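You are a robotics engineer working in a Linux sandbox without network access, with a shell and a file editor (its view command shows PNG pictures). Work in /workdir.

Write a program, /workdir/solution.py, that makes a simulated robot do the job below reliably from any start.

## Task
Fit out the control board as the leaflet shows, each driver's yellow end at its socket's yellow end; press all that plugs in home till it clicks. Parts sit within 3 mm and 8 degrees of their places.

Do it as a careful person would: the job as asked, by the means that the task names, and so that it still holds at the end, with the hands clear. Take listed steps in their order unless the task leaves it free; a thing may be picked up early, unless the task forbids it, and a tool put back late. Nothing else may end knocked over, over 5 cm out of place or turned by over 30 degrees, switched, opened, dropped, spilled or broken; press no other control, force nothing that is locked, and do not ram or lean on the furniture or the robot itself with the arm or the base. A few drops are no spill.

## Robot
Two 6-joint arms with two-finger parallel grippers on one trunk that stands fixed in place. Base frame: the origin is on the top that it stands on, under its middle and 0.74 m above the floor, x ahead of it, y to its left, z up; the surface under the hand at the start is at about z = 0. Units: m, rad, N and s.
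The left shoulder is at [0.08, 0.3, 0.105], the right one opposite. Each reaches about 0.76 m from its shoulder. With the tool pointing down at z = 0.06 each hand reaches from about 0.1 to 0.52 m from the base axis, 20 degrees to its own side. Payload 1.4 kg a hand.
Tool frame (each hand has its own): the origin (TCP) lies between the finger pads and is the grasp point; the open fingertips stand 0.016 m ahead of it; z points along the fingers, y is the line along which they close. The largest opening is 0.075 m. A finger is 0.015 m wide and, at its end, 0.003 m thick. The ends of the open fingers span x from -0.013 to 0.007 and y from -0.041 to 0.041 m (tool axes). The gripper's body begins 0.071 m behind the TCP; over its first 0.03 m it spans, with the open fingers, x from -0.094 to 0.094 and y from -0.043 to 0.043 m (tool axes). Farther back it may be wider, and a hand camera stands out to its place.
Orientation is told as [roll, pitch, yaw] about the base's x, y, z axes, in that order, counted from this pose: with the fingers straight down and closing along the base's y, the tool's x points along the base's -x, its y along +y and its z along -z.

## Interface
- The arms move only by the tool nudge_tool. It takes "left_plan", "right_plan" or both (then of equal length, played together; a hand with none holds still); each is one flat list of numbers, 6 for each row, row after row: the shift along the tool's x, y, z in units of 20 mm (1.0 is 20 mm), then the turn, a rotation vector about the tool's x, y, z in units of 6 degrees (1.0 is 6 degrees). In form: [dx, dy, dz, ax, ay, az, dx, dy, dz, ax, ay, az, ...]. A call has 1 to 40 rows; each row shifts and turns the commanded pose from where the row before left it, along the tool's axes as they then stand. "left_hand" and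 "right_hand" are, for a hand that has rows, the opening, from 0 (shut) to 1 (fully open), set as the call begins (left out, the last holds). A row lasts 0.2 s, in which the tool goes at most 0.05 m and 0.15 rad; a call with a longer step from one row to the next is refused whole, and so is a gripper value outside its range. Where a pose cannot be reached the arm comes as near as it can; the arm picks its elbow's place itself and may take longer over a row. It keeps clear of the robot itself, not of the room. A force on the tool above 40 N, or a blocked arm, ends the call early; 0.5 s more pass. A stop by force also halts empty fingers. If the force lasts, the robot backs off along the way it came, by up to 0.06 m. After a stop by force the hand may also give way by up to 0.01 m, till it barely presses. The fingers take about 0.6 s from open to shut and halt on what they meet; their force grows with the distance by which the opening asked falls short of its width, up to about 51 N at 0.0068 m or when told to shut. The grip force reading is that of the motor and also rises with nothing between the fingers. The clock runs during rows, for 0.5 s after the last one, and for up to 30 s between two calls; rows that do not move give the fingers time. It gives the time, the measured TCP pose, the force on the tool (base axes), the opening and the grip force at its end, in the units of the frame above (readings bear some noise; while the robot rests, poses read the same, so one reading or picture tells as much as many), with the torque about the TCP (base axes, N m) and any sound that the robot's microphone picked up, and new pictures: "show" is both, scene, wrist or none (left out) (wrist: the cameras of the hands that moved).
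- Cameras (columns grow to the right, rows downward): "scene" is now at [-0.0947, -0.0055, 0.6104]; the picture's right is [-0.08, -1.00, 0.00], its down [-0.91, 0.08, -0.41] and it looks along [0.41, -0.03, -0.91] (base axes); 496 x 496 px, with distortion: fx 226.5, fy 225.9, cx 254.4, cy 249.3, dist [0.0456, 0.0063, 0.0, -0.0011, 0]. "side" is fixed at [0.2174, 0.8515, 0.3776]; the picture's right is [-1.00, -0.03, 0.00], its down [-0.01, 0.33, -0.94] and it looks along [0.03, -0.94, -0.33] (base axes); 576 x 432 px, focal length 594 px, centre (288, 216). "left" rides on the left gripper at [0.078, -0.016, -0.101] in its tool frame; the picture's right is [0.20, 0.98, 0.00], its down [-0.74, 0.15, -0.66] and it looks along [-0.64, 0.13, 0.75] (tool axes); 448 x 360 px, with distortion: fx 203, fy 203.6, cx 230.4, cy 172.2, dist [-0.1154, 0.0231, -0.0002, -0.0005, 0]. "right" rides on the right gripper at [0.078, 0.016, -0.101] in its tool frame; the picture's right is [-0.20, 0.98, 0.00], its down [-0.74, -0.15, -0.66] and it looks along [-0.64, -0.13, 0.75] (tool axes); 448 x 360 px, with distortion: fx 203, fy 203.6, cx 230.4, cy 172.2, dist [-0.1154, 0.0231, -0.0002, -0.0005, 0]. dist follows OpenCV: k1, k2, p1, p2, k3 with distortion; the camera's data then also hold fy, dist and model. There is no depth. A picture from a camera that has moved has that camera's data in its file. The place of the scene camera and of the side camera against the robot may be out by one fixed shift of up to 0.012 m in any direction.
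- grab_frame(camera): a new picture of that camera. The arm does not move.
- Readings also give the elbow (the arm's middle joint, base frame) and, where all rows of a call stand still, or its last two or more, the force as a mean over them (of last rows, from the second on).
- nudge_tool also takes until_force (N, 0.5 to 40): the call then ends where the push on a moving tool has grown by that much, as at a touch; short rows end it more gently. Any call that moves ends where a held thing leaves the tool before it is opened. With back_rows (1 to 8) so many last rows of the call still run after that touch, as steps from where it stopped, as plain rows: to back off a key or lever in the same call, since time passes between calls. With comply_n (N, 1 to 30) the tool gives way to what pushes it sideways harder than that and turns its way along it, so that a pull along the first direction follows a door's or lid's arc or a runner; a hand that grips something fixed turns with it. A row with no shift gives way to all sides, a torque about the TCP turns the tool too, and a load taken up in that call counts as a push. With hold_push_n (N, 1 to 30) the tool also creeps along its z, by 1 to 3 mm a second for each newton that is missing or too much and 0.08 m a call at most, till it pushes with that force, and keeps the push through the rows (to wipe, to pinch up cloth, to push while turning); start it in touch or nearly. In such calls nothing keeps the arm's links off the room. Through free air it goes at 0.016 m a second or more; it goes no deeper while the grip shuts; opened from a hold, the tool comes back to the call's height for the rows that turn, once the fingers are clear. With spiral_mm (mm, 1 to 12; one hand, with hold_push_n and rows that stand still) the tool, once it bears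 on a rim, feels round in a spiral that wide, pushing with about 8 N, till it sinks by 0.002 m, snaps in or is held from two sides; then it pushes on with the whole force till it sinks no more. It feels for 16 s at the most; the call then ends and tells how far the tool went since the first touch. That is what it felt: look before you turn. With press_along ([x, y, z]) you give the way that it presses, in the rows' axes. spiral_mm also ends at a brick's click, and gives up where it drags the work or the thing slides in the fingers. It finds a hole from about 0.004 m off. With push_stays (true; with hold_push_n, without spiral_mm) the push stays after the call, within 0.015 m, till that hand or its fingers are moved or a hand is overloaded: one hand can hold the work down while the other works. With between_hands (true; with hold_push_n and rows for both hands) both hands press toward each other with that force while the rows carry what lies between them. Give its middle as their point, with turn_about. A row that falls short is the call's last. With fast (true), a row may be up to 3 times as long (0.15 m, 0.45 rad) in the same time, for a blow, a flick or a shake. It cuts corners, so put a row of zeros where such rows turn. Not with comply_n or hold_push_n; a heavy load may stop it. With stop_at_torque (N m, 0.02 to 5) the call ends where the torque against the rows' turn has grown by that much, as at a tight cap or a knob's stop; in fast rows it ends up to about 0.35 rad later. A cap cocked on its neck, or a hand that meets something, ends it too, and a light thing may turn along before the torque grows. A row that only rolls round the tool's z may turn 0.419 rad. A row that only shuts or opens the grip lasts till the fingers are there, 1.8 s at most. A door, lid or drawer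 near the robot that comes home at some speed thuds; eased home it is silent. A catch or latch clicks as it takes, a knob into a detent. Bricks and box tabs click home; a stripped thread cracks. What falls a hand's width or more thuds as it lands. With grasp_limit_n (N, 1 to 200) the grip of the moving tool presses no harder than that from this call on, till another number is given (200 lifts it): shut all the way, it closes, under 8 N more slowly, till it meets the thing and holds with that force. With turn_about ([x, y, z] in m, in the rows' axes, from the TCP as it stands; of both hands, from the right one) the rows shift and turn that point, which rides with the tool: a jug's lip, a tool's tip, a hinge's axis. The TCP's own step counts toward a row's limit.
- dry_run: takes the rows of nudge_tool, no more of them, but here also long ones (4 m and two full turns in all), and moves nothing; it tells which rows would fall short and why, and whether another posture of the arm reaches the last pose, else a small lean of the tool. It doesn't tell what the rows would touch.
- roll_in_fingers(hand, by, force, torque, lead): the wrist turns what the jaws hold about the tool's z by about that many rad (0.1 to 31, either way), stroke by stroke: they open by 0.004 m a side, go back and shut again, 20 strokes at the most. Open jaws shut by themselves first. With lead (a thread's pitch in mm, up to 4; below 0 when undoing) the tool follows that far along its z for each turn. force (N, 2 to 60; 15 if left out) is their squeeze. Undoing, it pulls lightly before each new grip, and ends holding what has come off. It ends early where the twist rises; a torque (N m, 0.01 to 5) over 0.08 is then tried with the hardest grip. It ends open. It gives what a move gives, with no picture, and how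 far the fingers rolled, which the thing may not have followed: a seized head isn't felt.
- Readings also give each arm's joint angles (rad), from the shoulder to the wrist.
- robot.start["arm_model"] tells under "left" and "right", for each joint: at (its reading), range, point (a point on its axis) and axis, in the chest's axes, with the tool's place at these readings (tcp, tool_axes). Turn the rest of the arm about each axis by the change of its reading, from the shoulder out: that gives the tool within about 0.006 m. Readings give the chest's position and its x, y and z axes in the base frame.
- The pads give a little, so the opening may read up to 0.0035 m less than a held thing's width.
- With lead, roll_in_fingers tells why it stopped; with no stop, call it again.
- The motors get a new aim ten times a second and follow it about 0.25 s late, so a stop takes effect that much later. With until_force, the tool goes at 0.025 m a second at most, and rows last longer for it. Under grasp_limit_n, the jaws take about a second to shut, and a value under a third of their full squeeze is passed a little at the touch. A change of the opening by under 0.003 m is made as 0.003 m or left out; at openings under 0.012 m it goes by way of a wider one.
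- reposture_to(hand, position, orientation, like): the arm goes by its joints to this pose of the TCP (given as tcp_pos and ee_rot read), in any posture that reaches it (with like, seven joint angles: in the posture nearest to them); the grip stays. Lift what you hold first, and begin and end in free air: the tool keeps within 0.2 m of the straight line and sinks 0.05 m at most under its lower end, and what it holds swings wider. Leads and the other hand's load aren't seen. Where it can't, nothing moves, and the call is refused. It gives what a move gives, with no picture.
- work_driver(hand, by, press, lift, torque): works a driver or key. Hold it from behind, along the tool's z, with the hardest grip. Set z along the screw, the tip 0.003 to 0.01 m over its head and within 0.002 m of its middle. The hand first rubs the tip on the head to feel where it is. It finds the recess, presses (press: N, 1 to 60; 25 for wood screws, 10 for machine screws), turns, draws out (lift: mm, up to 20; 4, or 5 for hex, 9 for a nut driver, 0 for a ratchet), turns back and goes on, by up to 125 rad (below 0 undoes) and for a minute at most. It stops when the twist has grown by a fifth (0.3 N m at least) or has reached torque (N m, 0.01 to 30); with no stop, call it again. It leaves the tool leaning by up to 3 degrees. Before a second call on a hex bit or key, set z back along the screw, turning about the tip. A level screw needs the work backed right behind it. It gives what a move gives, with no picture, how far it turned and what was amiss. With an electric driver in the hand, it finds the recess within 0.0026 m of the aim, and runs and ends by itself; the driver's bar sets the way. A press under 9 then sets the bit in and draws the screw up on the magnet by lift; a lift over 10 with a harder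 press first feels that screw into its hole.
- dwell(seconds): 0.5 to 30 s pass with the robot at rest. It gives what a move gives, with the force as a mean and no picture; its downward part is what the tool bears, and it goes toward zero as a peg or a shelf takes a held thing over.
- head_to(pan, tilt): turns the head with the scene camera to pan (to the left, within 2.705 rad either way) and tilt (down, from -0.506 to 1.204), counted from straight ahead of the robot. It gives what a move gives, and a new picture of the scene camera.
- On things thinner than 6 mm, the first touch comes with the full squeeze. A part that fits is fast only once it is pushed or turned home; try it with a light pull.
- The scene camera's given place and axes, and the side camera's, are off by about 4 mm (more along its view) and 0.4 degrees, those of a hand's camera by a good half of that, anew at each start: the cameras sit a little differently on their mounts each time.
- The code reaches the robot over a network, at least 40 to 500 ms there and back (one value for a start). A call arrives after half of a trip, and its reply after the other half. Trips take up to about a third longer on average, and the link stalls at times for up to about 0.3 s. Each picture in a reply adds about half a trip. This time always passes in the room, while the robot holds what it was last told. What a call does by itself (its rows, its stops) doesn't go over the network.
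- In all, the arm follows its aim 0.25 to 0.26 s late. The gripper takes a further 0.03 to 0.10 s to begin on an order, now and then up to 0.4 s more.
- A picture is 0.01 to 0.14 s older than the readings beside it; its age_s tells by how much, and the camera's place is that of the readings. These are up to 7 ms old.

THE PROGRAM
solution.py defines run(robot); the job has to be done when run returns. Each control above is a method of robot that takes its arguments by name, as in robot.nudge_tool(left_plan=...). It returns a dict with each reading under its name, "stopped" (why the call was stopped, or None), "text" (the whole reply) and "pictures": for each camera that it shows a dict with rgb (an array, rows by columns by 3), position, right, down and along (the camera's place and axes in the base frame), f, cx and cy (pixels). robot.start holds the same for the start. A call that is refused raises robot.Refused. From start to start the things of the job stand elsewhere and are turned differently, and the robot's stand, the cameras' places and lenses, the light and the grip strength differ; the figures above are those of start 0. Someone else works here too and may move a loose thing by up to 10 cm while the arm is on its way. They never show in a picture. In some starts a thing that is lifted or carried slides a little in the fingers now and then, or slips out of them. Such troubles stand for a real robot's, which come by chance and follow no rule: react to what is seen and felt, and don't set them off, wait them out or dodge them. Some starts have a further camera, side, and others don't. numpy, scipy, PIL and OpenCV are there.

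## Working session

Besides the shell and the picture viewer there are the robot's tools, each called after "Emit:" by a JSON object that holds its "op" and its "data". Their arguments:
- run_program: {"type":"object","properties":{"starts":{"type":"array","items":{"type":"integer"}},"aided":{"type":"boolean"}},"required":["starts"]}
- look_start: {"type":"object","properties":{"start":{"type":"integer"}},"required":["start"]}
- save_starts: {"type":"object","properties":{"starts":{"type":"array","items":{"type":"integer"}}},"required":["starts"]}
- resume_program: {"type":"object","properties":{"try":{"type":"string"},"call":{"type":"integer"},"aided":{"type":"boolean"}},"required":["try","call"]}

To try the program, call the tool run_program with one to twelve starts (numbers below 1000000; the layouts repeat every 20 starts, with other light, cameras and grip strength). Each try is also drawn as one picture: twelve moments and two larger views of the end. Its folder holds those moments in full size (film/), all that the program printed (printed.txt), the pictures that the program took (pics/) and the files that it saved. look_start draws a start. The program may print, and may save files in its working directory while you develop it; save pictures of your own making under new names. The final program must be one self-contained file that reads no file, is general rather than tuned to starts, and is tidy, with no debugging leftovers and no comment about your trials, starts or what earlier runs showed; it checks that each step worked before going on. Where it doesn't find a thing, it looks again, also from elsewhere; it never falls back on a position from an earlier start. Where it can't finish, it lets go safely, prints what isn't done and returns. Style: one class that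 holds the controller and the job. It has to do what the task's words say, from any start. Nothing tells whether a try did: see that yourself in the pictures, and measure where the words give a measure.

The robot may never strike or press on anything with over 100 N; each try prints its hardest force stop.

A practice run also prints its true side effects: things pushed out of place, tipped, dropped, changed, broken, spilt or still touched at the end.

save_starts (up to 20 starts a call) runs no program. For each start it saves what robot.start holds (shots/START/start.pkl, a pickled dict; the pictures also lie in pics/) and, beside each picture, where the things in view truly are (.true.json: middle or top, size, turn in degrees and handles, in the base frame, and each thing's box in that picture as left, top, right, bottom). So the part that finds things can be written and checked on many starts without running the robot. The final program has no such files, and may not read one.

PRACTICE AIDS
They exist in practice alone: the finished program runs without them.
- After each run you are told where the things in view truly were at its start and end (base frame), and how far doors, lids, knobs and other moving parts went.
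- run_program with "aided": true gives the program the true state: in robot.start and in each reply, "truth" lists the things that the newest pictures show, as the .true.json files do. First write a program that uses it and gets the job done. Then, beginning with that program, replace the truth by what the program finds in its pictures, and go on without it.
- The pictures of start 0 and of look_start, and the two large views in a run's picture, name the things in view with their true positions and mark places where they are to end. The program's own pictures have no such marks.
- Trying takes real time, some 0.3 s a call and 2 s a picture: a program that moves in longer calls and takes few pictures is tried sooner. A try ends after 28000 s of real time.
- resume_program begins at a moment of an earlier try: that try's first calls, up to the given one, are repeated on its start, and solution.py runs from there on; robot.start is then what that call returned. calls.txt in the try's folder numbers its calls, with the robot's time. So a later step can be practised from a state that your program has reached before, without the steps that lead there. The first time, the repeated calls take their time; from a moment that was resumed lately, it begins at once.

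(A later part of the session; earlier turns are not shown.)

```bash
cd /workdir; ls; wc -l src/*.py; cat src/k_plug.py
```

```text
dev
pics
runs
shots
solution.py
src
start0
v
   204 src/a_geometry.py
   108 src/b_shapes.py
   180 src/c_models.py
   420 src/d_vision.py
   237 src/e_filter.py
   180 src/f_motion.py
   112 src/g_survey.py
   228 src/h_parts.py
   172 src/i_grasps.py
   204 src/j_handle.py
   208 src/k_plug.py
    87 src/l_job.py
  2340 total
from j_handle import *

SEARCH_GRID = np.stack(np.meshgrid(*[np.arange(-16, 17) * 0.00025] * 2), -1)
PLAY = dict(driver=1.1, fuse=1.1, relay=1, radio=0.7, stick=0.7, bridge=0.8)
IN_MOUTH, HOME, MOST_STRAIN = 0.003, 0.002, 0.12


class Job(Job):
    # ------------------------------------------------------------ pressing

    def press(self, hand, point, way, travel, forces):
        """Moves the tool along a way and presses there ever harder, till it clicks or gives way. The push stays."""
        clicks, touch = self.clicks, self.joints(hand, shifted(self.tool(hand), way * travel))[0]
        path = self.leg(hand, self.q[hand], touch, 0.004)
        for force in forces:
            aim = touch + strain(hand, touch, point, way * force)
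            if joint_room(aim) < 0.01 or norm((tool_at(hand, aim) - tool_at(hand, touch))[:3, 3]) > MOST_STRAIN:
                break
            self.aims[hand] = aim
            stopped = self.follow(hand, np.r_[path, self.leg(hand, path[-1], aim, 0.008, 0.04)[1:], [aim] * 2])
            gone, path = gap(self.tool(hand), self.links(hand, touch)[-1], point), aim[None]
            self.log('press', hand, force, np.array(self.reply.get(hand + '_mean force', 0)), gone * 1e3, self.reply.get('heard', ''))
            if stopped:
                del self.aims[hand]
                raise Setback(f'the {hand} hand was stopped: {stopped}')
            if self.clicks > clicks or norm(gone[:3]) > 0.012:
                break

    def fingertips(self, hand, points, way, depth, walls, extra=0, other=None):
        """The best pose, in the board's frame, for shut fingers to press on one of these points; it must be free at a depth."""
        R = facing(way + 0.25 * self.rng.normal(size=points.shape)) @ spin(Z_AXIS, self.rng.uniform(-np.pi, np.pi, len(points)))
        tips = TIP + np.clip((way @ R)[:, :1] * 0.03, -0.004, 0.004) * X_AXIS
        M = pose(R, points - (R @ tips[..., None])[..., 0])
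        q, reach = self.joints(hand, np.array([shifted(M, depth * way), shifted(M, -0.03 * way)]))
        aim = strain(hand, q[0], points, 28 * way)
        cost = 2 * norm(aim) + pinch_cost(reach.min(0), 0.25) + extra
        order = [k for k in np.argsort(cost) if reach[:, k].min() > 0.05 and joint_room(q[0, k] + aim[k]) > 0.03]
        other = joined([walls_of(*shape) for shape in self.arm_shapes(OTHER[hand], other)])
        for first in range(0, len(order), 60):
            some = np.array(order[first:first + 60])
            room = np.minimum(self.room(hand, q[0, some], walls, 0), self.room(hand, q[:, some], other, 0).min(0) - 0.022)
            if room.max() > 0.002:
                k = some[np.argmin(np.where(room > 0.002, cost[some] + pinch_cost(room, 0.008), np.inf))]
                return Record(cost=cost[k], hand=hand, M=inv(self.board.X) @ M[k], point=carry(inv(M[k]), points[k]))
        return Record(cost=np.inf)

    def poise(self, tips, part, way):
        """Brings shut fingers near to where they are to press, looking on the way."""
        self.fingers(tips.hand, 0)
        self.approach(tips.hand, shifted(self.board.X @ tips.M, -0.008 * way), -0.017 * way)
        self.look(tips.hand, part)
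        self.settle(tips.hand, shifted(self.board.X @ tips.M, -0.008 * way), 0.001)
        self.look(tips.hand, part)

    def press_with_tips(self, tips, way, forces):
        self.settle(tips.hand, shifted(self.board.X @ tips.M, -0.002 * way), 0.001)
        self.press(tips.hand, carry(self.tool(tips.hand), tips.point), way, 0.003, forces)

    def holding(self, hand, seat, q, count=4000):
        """How a hand can hold the control board down near the line of a level push, with the other arm at a posture."""
        spots = np.c_[self.rng.uniform((-0.02, -0.068), (0.108, 0.068), (count, 2)), np.full(count, 0.04)]
        other = Record(q={OTHER[hand]: q}, opening={OTHER[hand]: 0.02})
        return self.fingertips(hand, carry(self.board.X, spots), -Z_AXIS, -0.005, self.walls(None), 20 * abs(spots[:, 0] - seat[0, 3]), other)

    def hold_board(self, hand, part, seat):
        tips = self.holding(hand, seat, self.q[OTHER[hand]])
        self.log('hold', hand, tips.cost, tips.M[:3, 3] if np.isfinite(tips.cost) else '')
        if not np.isfinite(tips.cost):
            raise Setback(f'the {hand} hand cannot hold the control board')
        self.poise(tips, part, -Z_AXIS)
        self.press_with_tips(tips, -Z_AXIS, [10, 16, 21, 26])

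    # ------------------------------------------------------------ plugging a part in

    def tool_for(self, part, seat, lift, aside=(0, 0)):
        """The tool's pose that puts its part over the seat."""
        return self.board.X @ seat @ pose(p=[*aside, lift]) @ inv(part.X)

    def on_seat(self, part, seat):
        """A part's pose in the frame of its seat."""
        return inv(self.board.X @ seat) @ self.where(part)

    def rise(self, part, seat):
        """How far a part's highest side still stands off its seat."""
        return carry(self.on_seat(part, seat), part.shape.verts * [1, 1, 0])[:, 2].max()

    def sunk(self, part, seat):
        """Whether a part's plug is in the socket."""
        off = gap(self.on_seat(part, seat), np.eye(4), np.zeros(3))
        return self.rise(part, seat) < part.shape.plug - IN_MOUTH and norm(off[:3] * [1, 1, 0.3]) < 0.005 and norm(off[3:]) < 0.3

    def watch(self, part):
        """Brings the free hand's camera to see a held part from another side; tells whether it could."""
        hand, spot = OTHER[part.holder], self.where(part)[:3, 3]
        own = unit(carry(self.tool(part.holder), self.mounts[part.holder][:3, 3]) - spot)
        try:
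            self.viewpoint(hand, spot, 0.11, 0.3, lambda side, far: 3 * (side @ own) ** 2 + 3 * (side[:, 2] - 0.45) ** 2 + 10 * far,
                           part, -0.72, 12000)
        except Setback:
            return False
        return True

    def bear(self, part, seat):
        """Takes in that a part stands on the rim of its socket."""
        X, axis = seat @ pose(p=part.shape.plug * Z_AXIS), np.r_[seat[:3, 2], 0, 0, 0]
        self.loosen(part, IN_FINGERS / 2)
        self.fuse(part, self.board, Record(X=X, info=np.outer(axis, axis) / 0.0006 ** 2, pull=np.zeros(6)), X[:3, 3])

    def likeliest(self, part, seat, misses):
        """Where to aim beside the seat, when the part did not go in with the tool at these poses in the seat's frame."""
        cov = seat[:3, :2].T @ self.belief(part, self.board, pivot=seat[:3, 3]).cov[:3, :3] @ seat[:3, :2]
        cov += (0.0004 + 0.00015 * len(misses)) ** 2 * np.eye(2)
        chance = np.exp(-(SEARCH_GRID @ np.linalg.inv(cov) * SEARCH_GRID).sum(-1) / 2)
        for M in misses:
            chance *= 1 - 0.9 * np.exp(-(norm(SEARCH_GRID - (M @ part.X)[:2, 3]) / MM / PLAY[part.shape.kind]) ** 4)
        return SEARCH_GRID.reshape(-1, 2)[blur(chance, 2).argmax()]

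    def push(self, part, travel, forces):
        hand, X = part.holder, self.where(part)
        self.press(hand, X[:3, 3], -X[:3, 2], travel, forces)
        self.ease(hand)

    def hover(self, part, seat, lift, aside=(0, 0), within=0.001):
        """Holds a part over its seat, provided that the hand, as it now holds the part, has room to plug it in."""
        hand = part.holder
        q, reach = self.joints(hand, self.tool_for(part, seat, 0, aside))
        if reach < 0 or self.room(hand, q, self.walls(None, [part]), load=False) < -0.0025:
            raise Setback(f'the {part.name} sits askew in the fingers')
        self.settle(hand, self.tool_for(part, seat, part.shape.plug + lift, aside), within, 6)

    def enter(self, part, seat, aside):
        """Sets a held part lightly on its socket, and again if it lands wide of the aim."""
        for _ in range(4):
            self.hover(part, seat, 0.0015, aside, 0.0005)
            self.push(part, np.clip(self.on_seat(part, seat)[2, 3] - part.shape.plug + 0.0025, 0.002, 0.008), [5])
            self.log('PECK', aside * 1e3, gap(self.on_seat(part, seat), np.eye(4), np.zeros(3)) * 1e3)
            wide = norm(self.on_seat(part, seat)[:2, 3] - aside)
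            if wide < 0.8 * MM * PLAY[part.shape.kind] or self.sunk(part, seat):
                break
        if wide > 0.005:
            raise Setback(f'the {part.name} is held off its socket')

    def caught(self, part, seat):
        """Whether the socket keeps a held part against a light pull."""
        hand, X = part.holder, self.where(part)
        self.press(hand, X[:3, 3], X[:3, 2], 0.007, [2])
        self.ease(hand)
        self.log('PULL', (self.where(part) - X)[:3, 3] @ X[:3, 2] * 1e3)
        return (self.where(part) - X)[:3, 3] @ X[:3, 2] < 0.002

    def plug_in(self, part, seat):
        """Brings a held part to its socket, feels for the way in, presses and lets go; tells whether it clicked."""
        hand, helper, shape = part.holder, OTHER[part.holder], part.shape
        eyes, misses, clicks, self.trying = [hand], [], self.clicks, (hand, inv(part.X))
        self.rest(helper)
        self.approach(hand, self.tool_for(part, seat, shape.plug + 0.004), 0.035 * Z_AXIS)
        self.look(hand, part)
        if shape.kind == 'stick' and self.watch(part):
            self.look(helper, part)
        self.hover(part, seat, 0.004)
        sure = self.look(hand, part).board and shape.kind != 'bridge'
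        for attempt in range(10 if shape.kind == 'stick' else 6):
            if shape.kind == 'stick':
                if attempt == 0:
                    self.hold_board(helper, part, seat)
            elif attempt == bool(sure) and self.watch(part):
                self.look(helper, part)
                eyes.append(helper)
            self.enter(part, seat, self.likeliest(part, seat, misses))
            misses.append(inv(self.board.X @ seat) @ self.tool(hand))
            for stroke in range(1 if shape.kind == 'bridge' else 3):
                if self.clicks > clicks or stroke and not self.sunk(part, seat):
                    break
                firm = shape.kind not in ('stick', 'bridge') or shape.kind == 'stick' and self.sunk(part, seat)
                self.push(part, 0, [10, 14, 18, 22 + 2 * (attempt > 1)] if firm else [8, 13])
            for eye in eyes * (self.clicks == clicks):
                self.look(eye, part)
            self.log('SEAT', attempt, self.clicks > clicks, gap(self.on_seat(part, seat), np.eye(4), np.zeros(3)) * 1e3, self.rise(part, seat) * 1e3)
            if self.clicks > clicks or self.sunk(part, seat):
                break
            rim = self.tool(hand)
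            if self.caught(part, seat):
                break
            self.bear(part, seat, rim)
        else:
            raise Setback(f'the {part.name} does not go in')
        self.let_go(part, 'board')
        self.ease(helper)
        return self.clicks > clicks

    def press_home(self, part, seat):
        """Presses on the top of a part that stands in its socket; tells the hand that did, and whether it clicked."""
        for hand in HANDS:
            self.rest(hand)
        way, clicks, top = -(self.board.X @ seat)[:3, 2], self.clicks, carry(self.where(part), part.shape.top)
        walls, depth = self.walls(None, [part]), max(self.rise(part, seat), 0) + 0.001
        tips = min((self.fingertips(hand, np.tile(top, (1500, 1)), way, depth, walls) for hand in HANDS), key=lambda tips: tips.cost)
        if not np.isfinite(tips.cost):
            raise Setback(f'no hand can press on the {part.name}')
        hand = tips.hand
        self.poise(tips, part, way)
        if part.shape.kind == 'stick':
            self.hold_board(OTHER[hand], part, seat)
        self.press_with_tips(tips, way, [12, 18, 22, 26, 30, 34])
        self.ease(hand)
        self.settle(hand, shifted(self.tool(hand), -0.025 * way), tries=1)
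        self.back_off(OTHER[hand])
        return hand, self.clicks > clicks
```

```bash
cd /workdir; cat src/l_job.py; cat dev/rec.py; cat solution.py
```

```text
from k_plug import *

TOO_AWKWARD = 12


class Job(Job):
    # ------------------------------------------------------------ the job

    def socket_of(self, part, step):
        """The seat of a step in which a part stands, if it does."""
        return next((seat for seat in step.seat @ np.array(step.shape.twins) if self.sunk(part, seat)), None)

    def confirm(self, step, part, seat, hand, clicked):
        """Looks at a part that has been put in. It is done if it has clicked, or sits low after being pressed twice."""
        seen = self.look(hand, part).part
        self.log('END', step.name, clicked, seen, gap(self.on_seat(part, seat), np.eye(4), np.zeros(3)) * 1e3)
        low = seen is not False and self.sunk(part, seat) and self.rise(part, seat) < HOME
        if clicked or low and (step.presses > 1 or step.shape.kind == 'bridge'):
            self.place(part, seat, scatter(0.0003, 0.01), 'board')
            step.part = part
        elif seen is False:
            self.forget(part)

    def ease_of(self, part):
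        return min(cheapest(self.picks(hand, part)) for hand in HANDS)

    def advance(self, step):
        """Takes the next action that a step needs."""
        held = [part for part in self.parts if part.holder in HANDS]
        if held and held[0].shape is not step.shape:
            return self.set_down(held[0])
        fitted = [other.part for other in self.steps]
        parts = held or [part for part in self.parts if part.shape is step.shape and part.X is not None and part not in fitted]
        if not parts:
            return self.find_parts(step.shape)
        part = min(parts, key=lambda part: part.holder is None and self.socket_of(part, step) is None and self.ease_of(part))
        seat = None if held else self.socket_of(part, step)
        if seat is not None and step.presses < 2:
            step.presses += 1
            return self.confirm(step, part, seat, *self.press_home(part, seat))
        plan = self.best_plan(part, step)
        if plan.cost > TOO_AWKWARD:
            return self.set_down(part) if held else self.shift(part)
        self.log('PLAN', step.name, plan.cost, plan.hands, np.array([g.cost for g in plan.grasps]))
        if not held:
            step.presses = 0
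            self.pick(plan.hands[0], part, plan.grasps[0])
        elif len(plan.hands) > 1:
            self.pass_on(part, plan.grasps[1])
        else:
            seat = plan.grasps[0].seat
            self.confirm(step, part, seat, plan.hands[0], self.plug_in(part, seat))

    def attempt(self, action, *arguments):
        """Runs an action; after a setback the hands are drawn back. Tells whether it worked."""
        try:
            action(*arguments)
            return True
        except Setback as trouble:
            print(trouble)
            self.log('SETBACK', trouble)
        self.fence_in(0)
        for hand in sorted(HANDS, key=lambda hand: self.held(hand) is None):
            with suppress(Setback):
                self.back_off(hand)
        return False

    def fit(self, step):
        setbacks = 0
        for _ in range(24):
            if step.part is None and setbacks < 8:
                setbacks += not self.attempt(self.advance, step)

    def clear_away(self, hand):
        """Lays down what a hand still holds and takes the hand out of the way."""
        if self.held(hand):
            self.set_down(self.held(hand))
        self.rest(hand)

    def work(self):
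        if self.first_look():
            for step in self.steps[:-1] + self.steps:
                self.fit(step)
            for hand in HANDS:
                any(self.attempt(self.clear_away, hand) for _ in range(3))
        undone = [step.name for step in self.steps if step.part is None]
        print('Not done: ' + ', '.join(undone) if undone else 'All parts are fitted.')
import os; os.environ["OPENBLAS_NUM_THREADS"]="1"
import sys,pickle,time; sys.path[:0]=['/workdir/src','/workdir/dev']
import numpy as np
np.set_printoptions(precision=2,suppress=True,linewidth=200)
class Recorder:
    def __init__(s,robot):
        s.robot=robot; s.start=robot.start; s.Refused=robot.Refused; s.f=open('log.pkl','wb'); s.n=0; os.path.exists('src') or os.system('mkdir -p src; cp /workdir/src/*.py src/'); s.put('start',{},robot.start)
    def put(s,*a): pickle.dump(a,s.f); s.f.flush()
    def __getattr__(s,name):
        def call(**kw):
            r=getattr(s.robot,name)(**kw); s.n+=1; s.put(name,kw,r); return r
        return call
def load(run):
    out=[]
    with open(f'/workdir/runs/{run}/log.pkl','rb') as f:
        while True:
            try: out.append(pickle.load(f))
            except Exception: return out
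def logger(j,name='notes.txt'):
    f=open(name,'w')
    def log(*w): print('%.0f'%j.reply.get('time_s',0),getattr(j.robot,'n',0),*[np.round(x,2) if isinstance(x,(float,np.ndarray,np.floating)) else x for x in w],file=f,flush=True)
    j.log=log
def save(j,path):
    d={k:v for k,v in vars(j).items() if k not in('robot','log','lenses','shown','fit')+EVENTS}; d['reply']={k:v for k,v in j.reply.items() if k!='pictures'}
    S=[(t.shape,t.shape.stencils,t.shape.grasps) for t in j.things]
    for sh,*_ in S: sh.stencils=sh.grasps=None
    pickle.dump(d,open(path,'wb'))
    for sh,st,gr in S: sh.stencils,sh.grasps=st,gr
def restore(cls,path,robot=None):
    j=cls(); vars(j).update(pickle.load(open(path,'rb'))); j.robot=robot; j.lenses={}; return j
class Replay:
    """Feeds recorded replies back, from call number first on."""
    class Refused(Exception): pass
    class End(BaseException): pass
    def __init__(s,run,first=0): s.L=load(run); s.start=s.L[0][2]; s.n=first
    def __getattr__(s,name):
        def call(**kw):
            s.n+=1
            if s.n>=len(s.L) or s.L[s.n][0]!=name or set(s.L[s.n][1])!=set(kw): raise Replay.End(s.n)
            return s.L[s.n][2]
        return call
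def shower(j):
    """Saves a zoomed overlay for each look."""
    import cv2; from mont import overlay,zoom; from d_vision import window_of,carry,inv,crop
    os.makedirs('look',exist_ok=True)
    def shown(view,part):
        if part.X is None: return
        m=carry(inv(j.camera(view)),j.middle(part)); w=window_of(view.lens,m[None],45 if part.shape.radius<.05 else 180)
        if np.diff(w,axis=0).min()<10: return
        f=3 if part.shape.radius<.05 else 1
        im=np.hstack([zoom(np.clip(crop(view.rgb,w),0,255).astype(np.uint8),f),overlay(j,view,[part,j.board],f,w)])
        cv2.imwrite('look/%04d_%s.jpg'%(j.robot.n,view.name),im[...,::-1],[1,92])
    j.shown=shown
def events(j,path='events.pkl'):
    """Records estimator events for passive replays."""
    f=open(path,'wb')
    def wrap(name):
        inner=getattr(j,name)
        def call(*a):
            b=[('part',j.parts.index(x)) if any(x is p for p in j.parts) else x for x in a]
            pickle.dump((j.robot.n+(name=='look'),name,b),f); f.flush(); return inner(*a)
        setattr(j,name,call)
    for name in EVENTS:
        if hasattr(j,name): wrap(name)
EVENTS=('look','attach','bear','release')
def stream(path):
    out=[]
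    with open(path,'rb') as f:
        while True:
            try: out.append(pickle.load(f))
            except Exception: return out
def passive(cls,run,first,last=10**9,each=None,log=None):
    L=load(run); j=restore(cls,f'/workdir/runs/{run}/job_{first}.pkl'); E=stream(f'/workdir/runs/{run}/events.pkl'); from a_geometry import Record
    j.robot=Record(n=first); j.log=log or (lambda *a:None); j.snap=lambda h:j.view_of(h,j.reply['pictures'][h]); j.sight_board=lambda v:j.sight_large(j.board,v)
    if each: each(j)
    for n in range(first+1,min(last+1,len(L))):
        j.robot.n=n
        if L[n][0]=='nudge_tool': j.note(L[n][2])
        for m,name,a in E:
            if m==n: getattr(j,name)(*[j.parts[x[1]] if isinstance(x,tuple) and x[0]=='part' else x for x in a])
    return j
def rerun(run,first,hook,own=True):
    """Runs the run's own code again on its recorded replies, from a saved job on; hook(j,*words) gets the log."""
    if own: sys.path.insert(0,f'/workdir/runs/{run}/src')
    import l_job,cv2; cv2.setNumThreads(1)
    j=restore(l_job.Job,f'/workdir/runs/{run}/job_{first}.pkl',Replay(run,first)); j.log=lambda *w:hook(j,*w)
    name=[l.split(None,3)[3].strip() for l in open(f'/workdir/runs/{run}/notes.txt',errors='ignore') if l.split()[1:3] in ([str(first),'STEP'],[str(first),'ACT'])][-1]
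    j.reply=j.robot.L[first][2]; k=[s.name for s in j.steps].index(name)
    try:
        for s in j.steps[k:]+j.steps: j.fit(s)
    except Replay.End as e: print('replay ends',e)
    return j
import sys,os,shutil
if not os.path.exists('src'): shutil.copytree('/workdir/src','src',ignore=shutil.ignore_patterns('__pycache__'))
sys.path[:0]=['/workdir/dev']
from rec import *
sys.path.insert(0,os.path.abspath('src'))
from l_job import *
import resource
class Enough(BaseException): pass
def run(robot):
    cv2.setNumThreads(1); robot=Recorder(robot); j=Job(); j.setup(robot); logger(j); shower(j); events(j); fit=j.fit; log=j.log; n=[0]
    def fit_saved(step):
        if step.part is None:
            save(j,f'job_{robot.n}.pkl'); j.log('STEP',step.name); fit(step)
    def counted(*w):
        log(*w); n[0]+=w[0]=='SETBACK'
        if n[0]>11 or j.reply['time_s']>1700 or os.path.exists('/workdir/STOP'): raise Enough
    j.fit=fit_saved; j.log=counted
    try: j.work()
    except Enough: print('cut short')
    save(j,'job_end.pkl')
    print('cpu %d s, %d MB'%(time.process_time(),resource.getrusage(0).ru_maxrss/1024))
```

```bash
cd /workdir; cat src/e_filter.py src/f_motion.py
```

```text
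from d_vision import *


# ---------------------------------------------------------------- the controller and the job

# Errors of an arm in the filter's state: joint offsets, their drift with posture, sag per N m, camera mount, base.
OFFSET, DRIFT, SAG, MOUNT, BASE = (np.arange(k, min(k + 6, 27)) for k in range(0, 27, 6))
DRIFT_SIZE = 0.0025
ARM_ERRORS = np.r_[np.radians([0.8, 0.7, 0.9, 4, 2.2, 3.2]), [DRIFT_SIZE] * 6, np.array([1, 1, 1.5, 3, 5, 5]) * 1e-3,
                   [0.0028] * 3, [0.003] * 3, [0.0025] * 3]
USUAL_SAG = np.array([0, 0.5, 1.5, 3.5, 2, 0]) * 1e-3
FIRST = {'left': 0, 'right': 27, 'scene': 54, 'things': 60}
ON_TABLE = scatter([0.01, 0.01, 1e-4], [5e-4, 5e-4, 0.05])


def arm_scatter(hand):
    """Covariance of an arm's errors: whatever its joints' offsets are, its readings are nearly right at home."""
    home = joints_for(hand, pose(DOWN, [0.4, 0.3 * SIDE[hand], 0.12]))[0]
    mix = np.diag(ARM_ERRORS)
    mix[BASE, :6] = (tool_at(hand, home) - tool_at(hand, home + mix[:6, :6] / 100))[:, :3, 3].T * 100
    return mix @ mix.T


class Setback(Exception):
    """A step did not work; the caller may try it again."""


class Job:
    """Holds what is known about the robot and the table, moves the arms and fits the parts."""

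    def setup(self, robot):
        self.robot = robot
        self.rng = np.random.default_rng(0)
        self.lenses, self.lens, self.gains, self.things, self.shunned = {}, {}, {}, [], []
        self.state = np.zeros(FIRST['things'])
        self.cov = np.diag(np.r_[np.zeros(FIRST['scene']), [0.008] * 3, [0.007] * 3] ** 2)
        for hand in HANDS:
            cells = slice(FIRST[hand], FIRST[hand] + len(ARM_ERRORS))
            self.cov[cells, cells] = arm_scatter(hand)
        self.mounts = {h: inv(tool_reading(robot.start, h)) @ camera_reading(robot.start['pictures'][h]) for h in HANDS}
        self.q, self.opening, self.aims, self.fences, self.hints, self.clicks = {}, {}, {}, [], [], 0
        self.balls = {hand: hand_balls(hand, (0.006, 0.014, 0.035)) for hand in HANDS}
        self.close_balls = {hand: hand_balls(hand, (0.004, 0.016, 0.05)) for hand in HANDS}
        self.note(robot.start)
        self.board, self.leaflet = self.add('control board', board_shape()), self.add('leaflet', leaflet_shape())
        self.trays = {hand: self.add('parts board', parts_board_shape(hand)) for hand in HANDS}
        self.steps = leaflet_steps()
        self.parts = [self.add(step.shape.kind, step.shape) for step in self.steps]

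    # ------------------------------------------------------------ the filter

    def add(self, name, shape, **more):
        thing = Record(name=name, shape=shape, X=None, holder=None, cells=np.arange(6) + len(self.state), **more)
        self.state, self.cov = np.pad(self.state, (0, 6)), np.pad(self.cov, (0, 6))
        self.things.append(thing)
        return thing

    def place(self, thing, X, cov, holder=None):
        """Starts the estimate of a thing anew, in the frame of the table or of the hand or board that holds it."""
        thing.X, thing.holder = X, holder
        self.cov[thing.cells], self.cov[:, thing.cells] = 0, 0
        self.loosen(thing, cov)

    def loosen(self, thing, cov):
        self.cov[np.ix_(thing.cells, thing.cells)] += cov

    def note(self, reply):
        """Takes in the readings of a reply."""
        self.reply = reply
        self.clicks += any(sound in str(reply.get('heard')) for sound in ('snap', 'click'))
        for hand in HANDS:
            q = joints_for(hand, tool_reading(reply, hand))[0]
            moved = norm(q - self.q.get(hand, q))
            if moved > 0.002:
                kept, cells = 0.96 * np.exp(-moved / 0.8), FIRST[hand] + DRIFT
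                self.state[cells] *= kept
                self.cov[cells] *= kept
                self.cov[:, cells] *= kept
                self.cov[cells, cells] += (1 - kept ** 2) * DRIFT_SIZE ** 2
            self.q[hand], self.opening[hand] = q, reply[hand + '_gripper_width']

    def joint_errors(self, hand, q, state):
        e = state[..., FIRST[hand]:]
        return e[..., OFFSET] + e[..., DRIFT] + (e[..., SAG] + USUAL_SAG) * gravity_torques(hand, q)

    def links(self, hand, q, state=None):
        """Where the links and the tool truly are at these joint readings."""
        state = self.state if state is None else state
        return shifted(link_frames(hand, q + self.joint_errors(hand, q, state)), state[..., None, FIRST[hand] + BASE])

    def tool(self, hand, state=None):
        return self.links(hand, self.q[hand], state)[..., -1, :, :]

    def joints(self, hand, M):
        """The joint readings at which the tool truly is at these poses, and their room to the limits."""
        true, room = joints_for(hand, shifted(M, -self.state[FIRST[hand] + BASE]))
        q = true - self.joint_errors(hand, true - self.joint_errors(hand, true, self.state), self.state)
        return q, np.minimum(room, joint_room(q))

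    def mount(self, hand, state):
        return twist(state[..., FIRST[hand] + MOUNT], self.mounts[hand][:3, 3]) @ self.mounts[hand]

    def camera(self, view, state=None):
        """The frame in which a measurement is made: that of a picture's camera, or the control board's for a touch."""
        state = self.state if state is None else state
        if view is self.board:
            return self.where(self.board, state)
        if view.name == 'scene':
            return twist(state[..., FIRST['scene']:FIRST['things']], view.given[:3, 3]) @ view.given
        return self.links(view.name, view.q[view.name], state)[..., -1, :, :] @ self.mount(view.name, state)

    def where(self, thing, state=None):
        """A thing's pose in the base frame."""
        X = thing.X
        if state is not None and len(thing.cells):
            X = twist(state[..., thing.cells], carry(X, thing.shape.middle)) @ X
        if thing.holder is None:
            return X
        return (self.tool(thing.holder, state) if thing.holder in HANDS else self.where(self.board, state)) @ X

    def middle(self, thing):
        return carry(self.where(thing), thing.shape.middle)

    def belief(self, thing, view, state=None, pivot=None):
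        """A thing's pose as a camera should see it, how that depends on the state, and how sure it is."""
        state = self.state if state is None else state
        cells = np.unique(np.r_[:FIRST['things'], self.board.cells, thing.cells])
        states = np.tile(state, (len(cells) + 1, 1))
        states[np.arange(len(cells)) + 1, cells] += 1e-4
        X = inv(self.camera(view, states)) @ self.where(thing, states)
        pivot = carry(X[0], thing.shape.middle) if pivot is None else pivot
        J = np.zeros((6, len(state)))
        J[:, cells] = gap(X[1:], X[0], pivot).T / 1e-4
        return Record(X=X[0], pivot=pivot, J=J, cov=J @ self.cov @ J.T + 1e-10 * np.eye(6))

    def fuse(self, thing, view, fit, pivot):
        """Updates the whole state with the fit of one thing in one picture."""
        state = self.state
        for _ in range(3):
            belief = self.belief(thing, view, state, pivot)
            miss = gap(fit.X, belief.X, pivot) + belief.J @ (state - self.state)
            gain = self.cov @ belief.J.T @ np.linalg.inv(np.eye(6) + fit.info @ belief.cov)
            state = self.state + gain @ (fit.pull + fit.info @ miss)
        self.cov -= gain @ fit.info @ belief.J @ self.cov
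        self.state, self.cov = state, (self.cov + self.cov.T) / 2
        for other in self.things:
            if other.X is not None:
                other.X = twist(state[other.cells], carry(other.X, other.shape.middle)) @ other.X
            state[other.cells] = 0

    # ------------------------------------------------------------ pictures

    def view_of(self, name, picture):
        """A picture at full and at half size."""
        views, rgb = [], picture['rgb'].astype(F32) * self.gains.get(name, F32(1))
        for k in (1, 2):
            optics = (picture['f'] / k, picture.get('fy', picture['f']) / k, (picture['cx'] + 0.5) / k - 0.5,
                      (picture['cy'] + 0.5) / k - 0.5, tuple(picture.get('dist', [0] * 5)), rgb.shape[1::-1])
            if optics not in self.lenses:
                self.lenses[optics] = lens_of(*optics)
            views.append(Record(name=name, rgb=rgb, lens=self.lenses[optics], blur=0.65 if k == 1 else 0.4,
                                given=camera_reading(picture), q=dict(self.q), opening=dict(self.opening),
                                open=np.ones(rgb.shape[:2], F32)))
            rgb = halved(rgb)
        views[0].half, self.lens[name] = views[1], views[0].lens
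        return views[0]

    def balance(self, name, picture):
        """Sets a camera's colour gains so that the wood in its picture has its usual colour."""
        view = self.masked(self.view_of(name, picture))
        px, shown = plan_pixels(view, self.camera(view), 0)
        near = (shown > 0.99)[60:-60, 35:190]
        rgb = cv2.remap(view.rgb, px, None, cv2.INTER_LINEAR)[60:-60, 35:190][near]
        wood = rgb[(rgb[:, 0] > 1.05 * rgb[:, 1]) & (rgb[:, 1] > 1.1 * rgb[:, 2]) & (rgb[:, 0] > 70)]
        self.gains[name] = (np.array(PAINT['wood']) / np.median(wood, 0)).astype(F32)

    def masked(self, view, thing=None, things=None):
        """The view with what the robot and known things cover marked as not open."""
        others = self.others(view, thing, things)
        keys, _ = render(view.half.lens, np.array([(0, 0), view.half.lens.size]), BACKDROP, np.eye(4), others)
        covered = cv2.dilate((keys == 1).astype(np.uint8), np.ones((3, 3), np.uint8))
        view.open = 1 - cv2.resize(covered.astype(F32), view.lens.size)
        return view

    def arm_shapes(self, hand, view=None):
        """An arm and its hand as they stand now, or as they stood for a picture."""
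        frames = self.links(hand, (view or self).q[hand])
        return list(zip(ARM_SHAPES, frames)) + [(hand_shape(hand, (view or self).opening[hand]), frames[-1])]

    def others(self, view, thing=None, things=None):
        """What may hide a thing in a picture, in the camera's frame."""
        shapes = [(t.shape, shifted(self.where(t), -0.003 * Z_AXIS * (t in self.trays.values())))
                  for t in (self.things if things is None else things) if t is not thing and t.X is not None]
        shapes += self.arm_shapes('left', view) + self.arm_shapes('right', view)
        into = inv(self.camera(view))
        return [(shape, into @ X) for shape, X in shapes]

    def sight_fingers(self, view):
        """Learns how the camera sits on its hand from the fingers in its picture."""
        hand = view.name
        fingers = Record(shape=hand_shape(hand, self.opening[hand]), X=np.eye(4), holder=hand, cells=np.arange(0))
        belief = self.belief(fingers, view)
        fit = align(view.half, fingers.shape, belief.X, [], belief, [(4, 10), (2, 8), (0.8, 4)])
        fit = fit and align(view, fingers.shape, fit.X, [], belief, [(0, 6)])
        if fit:
            self.fuse(fingers, view, fit, belief.pivot)

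    def sight_large(self, thing, view):
        """Measures the control board or a parts board in a picture; tells whether it is there, or None if little shows."""
        belief, others, shape = self.belief(thing, view), self.others(view, thing), thing.shape
        px, J = flow(view.lens, carry(belief.X, shape.marks), belief.pivot)
        shown = in_picture(view.lens, px, 5) & (carry(belief.X, shape.marks)[:, 2] > 0.03)
        if shown.sum() < 3:
            return None
        doubt = np.sqrt(np.einsum('nij,jk,nik->n', J, belief.cov, J)[shown].max())
        X = belief.X
        if doubt > 3:
            X = lock(view.half, shape, X, others, belief.cov, belief.pivot, int(min(doubt + 3, 26)))[0]
        X, agree, tried = lock(view, shape, X, others, belief.cov + scatter(0.001, 0.005), belief.pivot, 8)
        seen = agree >= min(5, 1 + len(shape.marks) // 4, 3 if doubt < 4 and 2 * agree >= tried else 5)
        glimpsed = thing is self.board and 2 < tried <= 8 and doubt < 6
        if seen or glimpsed:
            fit = align(view, shape, X, others, belief, [(0, 4)]) if seen else align(view, shape, belief.X, others, belief, [(1, 5), (0, 5)])
        if not (seen or glimpsed) or not fit:
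            if thing is self.board: self.log('large-no', thing.name, view.name, 'doubt', doubt, 'agree', agree, tried)
            return False if tried > 8 else None
        miss = gap(fit.X, belief.X, belief.pivot)
        surprise = miss @ np.linalg.solve(belief.cov, miss)
        self.log('large', thing.name, view.name, 'doubt', doubt, 'agree', agree, tried, 'cost', fit.cost, 'miss', miss * 1e3, 'chi', surprise)
        if not seen and (fit.cost > 1.25 or surprise > 8):
            return False
        self.loosen(thing, ON_TABLE / 10 * (surprise > 15))
        self.fuse(thing, view, fit, belief.pivot)
        return seen or None

    def log(self, *words):
        print(*[np.round(w, 2) if isinstance(w, (float, np.ndarray, np.floating)) else w for w in words], flush=True)
from e_filter import *

JOINT_WEIGHTS = np.array([1, 1, 1, 0.7, 0.7, 0.45])
REST = np.array([0.35, -0.6, 1.75, 1.3, 0, 0])
STILL = [0.0] * 6


class Job(Job):
    # ------------------------------------------------------------ moving

    def held(self, hand):
        return next((t for t in self.things if t.holder == hand), None)

    def walls(self, hand=None, without=()):
        """All that a hand must keep clear of; with no hand, the same without the arms."""
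        shapes = [(TABLE, np.eye(4)), (STAND, np.eye(4))] + self.fences
        shapes += self.arm_shapes(OTHER[hand]) if hand else []
        shapes += [(t.shape, self.where(t)) for t in self.things
                   if t.X is not None and t not in without and t.holder not in set(HANDS) - {OTHER.get(hand)}]
        return joined([walls_of(*shape) for shape in shapes])

    def room(self, hand, q, walls, opening=None, load=True, beyond=0.03):
        """How far an arm, its hand and its load stay off the walls at these joint readings."""
        frames, balls, part = self.links(hand, q), self.balls[hand], self.held(hand)
        points, radii = balls.points + balls.sides * (self.opening[hand] if opening is None else opening), balls.radii
        if load and part:
            points, radii = np.r_[points, carry(part.X, part.shape.skin)], np.pad(radii, (0, len(part.shape.skin)))
        room = clearance(walls, carry(frames[..., -1, :, :], points), radii, beyond)
        for link, heights, radius in ARM_BALLS:
            centres = carry(frames[..., link, :, :], np.outer(heights, Z_AXIS))
            room = np.minimum(room, clearance(walls, centres, radius, beyond))
        camera = carry(inv(frames[..., 1, :, :]) @ frames[..., -1, :, :], self.mounts[hand][:3, 3])
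        return np.minimum(room, norm(camera - np.clip(camera, 0, UPPER_ARM * Z_AXIS)) - 0.07)

    def nudge(self, hand, rows=STILL, opening=None, **options):
        if opening is not None:
            options[hand + '_hand'] = float(np.clip(opening / FULL_OPENING, 0, 1))
        try:
            self.note(self.robot.nudge_tool(**{hand + '_plan': np.ravel(rows).tolist()}, **options))
        except self.robot.Refused as refusal:
            raise Setback(f'a move was refused: {refusal}')
        for part in filter(None, map(self.held, HANDS)):
            if self.opening[part.holder] < 0.0003:
                part.X = part.holder = None
                raise Setback(f'the {part.name} has slipped out of the fingers')
        return self.reply

    def follow(self, hand, q, **options):
        """Moves along joint readings that begin with the present ones; tells why it stopped early, if it did."""
        rows = rows_for(tool_at(hand, q))
        for first in range(0, len(rows), 40):
            stopped = self.nudge(hand, rows[first:first + 40], **options)['stopped']
            if stopped:
                return stopped
        return None

    def leg(self, hand, start, end, step=0.04, turn=0.14):
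        """Joint readings on the straight way between two postures, near enough to each other to be rows."""
        rows = rows_for(tool_at(hand, np.linspace(start, end, 11)))
        count = 10 * max(norm(rows[:, :3]).max() * 0.02 / step, norm(rows[:, 3:]).max() * np.radians(6) / turn)
        return np.linspace(start, end, int(count) + 2)

    def route(self, hand, goal, margin=0.022):
        """Postures that lead to the goal clear of everything, found on a lazily checked random roadmap."""
        walls, ends = self.walls(hand), np.array([self.q[hand], goal])
        end_room, end_tools = self.room(hand, ends, walls), self.links(hand, ends)[:, -1]

        def clear(q):
            corners = carry(self.links(hand, q)[:, -1], [TIP, (0.09, 0, -0.1), (-0.09, 0, -0.1)])
            away = norm(corners[:, None] - carry(end_tools, [TIP, (0.09, 0, -0.1), (-0.09, 0, -0.1)])).max(-1)
            return self.room(hand, q, walls) > np.minimum(margin, (end_room - 0.002 + 0.15 * away).min(1))

        if clear(self.leg(hand, *ends, 0.012, 0.07)).all():
            return ends
        backed = [shifted(M, way * far) for M in end_tools for far in (0.03, 0.07)
                  for way in (Z_AXIS, -M[:3, 2], unit(Z_AXIS - M[:3, 2] + 1e-3))]
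        backed, reach = self.joints(hand, np.array(backed))
        for spread in (0.35, 0.7):
            nodes = ends[0] + self.rng.random((120, 1)) * (ends[1] - ends[0]) + spread * self.rng.normal(size=(120, 6))
            nodes = np.r_[backed[reach > 0.03], np.clip(nodes, JOINT_LOW + 0.1, JOINT_HIGH - 0.1)]
            nodes = np.r_[ends, nodes[clear(nodes)][:60]]
            cost, checked = norm((nodes[:, None] - nodes) * JOINT_WEIGHTS) + 0.1, set()
            for _ in range(150):
                way = cheapest_way(cost)
                if way is None:
                    break
                for a, b in sorted(set(zip(way, way[1:])) - checked):
                    if not clear(self.leg(hand, nodes[a], nodes[b], 0.012, 0.07)).all():
                        cost[a, b] = cost[b, a] = np.inf
                        break
                    checked.add((a, b))
                else:
                    return nodes[way]
        return None

    def travel(self, hand, goal, postures=None):
        """Goes to a posture by a clear way."""
        for _ in range(2):
            postures = self.route(hand, goal) if postures is None else postures
            if postures is None:
                raise Setback(f'the {hand} hand finds no clear way')
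            path = np.concatenate([self.leg(hand, a, b) for a, b in zip(postures, postures[1:])])
            stopped, postures = self.follow(hand, path), None
            if stopped:
                raise Setback(f'the {hand} hand was stopped: {stopped}')
            if norm(rows_for(tool_at(hand, np.array([self.q[hand], goal])))[0]) < 1:
                return
        raise Setback(f'the {hand} hand falls short of its goal')

    def rest(self, hand):
        goal = REST * [SIDE[hand], 1, 1, 1, 1, 1]
        if norm(self.q[hand] - goal) > 0.2:
            self.travel(hand, goal)

    def slide(self, hand, M, step=0.015, **options):
        """Moves the tool straight to a pose."""
        q, _ = self.joints(hand, straight(self.tool(hand), M, step))
        return self.follow(hand, q, **options)

    def ease(self, hand):
        """Takes the push off a hand."""
        if hand in self.aims:
            self.follow(hand, self.leg(hand, self.aims.pop(hand), self.q[hand], 0.02, 0.08))

    def settle(self, hand, M, within=0.0005, tries=4):
        """Moves the tool straight to a pose and makes up for what its soft joints leave; tells how far off it ends."""
        miss, owed = gap(M, self.tool(hand), M[:3, 3]), np.zeros(6)
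        for k in range(tries):
            if norm(miss[:3]) + 0.02 * norm(miss[3:]) < within:
                break
            stopped = self.slide(hand, M)
            if stopped:
                raise Setback(f'the {hand} hand was stopped: {stopped}')
            miss = gap(M, self.tool(hand), M[:3, 3])
            owed = miss + owed * (miss[:3] @ owed[:3] > 0)
            if 0.0035 < norm(miss[:3]) < 0.7 * norm(owed[:3]) > 0.007:  # Something holds it off.
                self.aims[hand] = self.joints(hand, twist(owed, M[:3, 3]) @ self.tool(hand))[0]
                self.ease(hand)
                self.log('blocked', hand, owed * 1e3)
                break
        self.log('settle', hand, k, miss * 1e3)
        return norm(miss[:3])

    def back_off(self, hand):
        """Takes the push off a hand and draws it away from what it is close to."""
        self.ease(hand)
        M, part, walls = self.tool(hand), self.held(hand), self.walls(hand)
        if self.room(hand, self.q[hand], walls) < 0.01:
            ways = unit([Z_AXIS, -M[:3, 2], Z_AXIS - 0.99 * M[:3, 2], self.where(part)[:3, 2] if part else Z_AXIS])
            paths = shifted(M, ways[:, None] * np.linspace(0.003, 0.03, 8)[:, None])
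            q, reach = self.joints(hand, paths)
            self.slide(hand, paths[np.argmax(self.room(hand, q, walls).sum(1) - (reach.min(1) < 0)), -1])

    def showing(self, hand, q, part):
        """The share of a part that a hand's camera would see from a posture."""
        view, lens = Record(name=hand, q={**self.q, hand: q}, opening=self.opening), self.lens[hand]
        X = inv(self.camera(view)) @ self.where(part)
        window = window_of(lens, carry(X, part.shape.verts), 1)
        seen, whole = ((render(lens, window, part.shape, X, others)[0] > 1).sum() for others in (self.others(view, part), ()))
        return seen / (whole + 1)

    def viewpoint(self, hand, spot, near, far, cost, target=None, top=-0.6, count=4000):
        """Goes to a posture whose camera sees the spot; cost rates the directions and distances it is seen from."""
        side, distance = unit(self.rng.normal(size=(count, 3))), self.rng.uniform(near, far, count)
        ray = np.c_[self.rng.uniform(-0.5, 0.5, count), self.rng.uniform(top, -0.25, count), np.ones(count)]
        R = facing(-side) @ spin(Z_AXIS, self.rng.uniform(-np.pi, np.pi, count)) @ np.swapaxes(facing(ray), 1, 2)
        q, reach = self.joints(hand, pose(R, spot + side * distance[:, None]) @ inv(self.mount(hand, self.state)))
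        total = cost(side, distance) + 0.25 * norm((q - self.q[hand]) * JOINT_WEIGHTS)
        order = [k for k in np.argsort(total) if reach[k] > 0.08 and np.isfinite(total[k])]
        walls, screens = self.walls(hand), self.walls(hand, [target])
        for first in range(0, len(order), 25):
            some = np.array(order[first:first + 25])
            sight = spot + side[some, None] * np.geomspace(0.01 if target else 0.18 * distance[some], distance[some], 24).T[..., None]
            free = some[(self.room(hand, q[some], walls) > 0.02) & (clearance(screens, sight) > 0.002)]
            for k in [k for k in free[:8] if not target or self.showing(hand, q[k], target) > 0.35][:2]:
                postures = self.route(hand, q[k])
                if postures is not None:
                    self.travel(hand, q[k], postures)
                    return side[k]
        raise Setback(f'the {hand} camera cannot see the spot')
```

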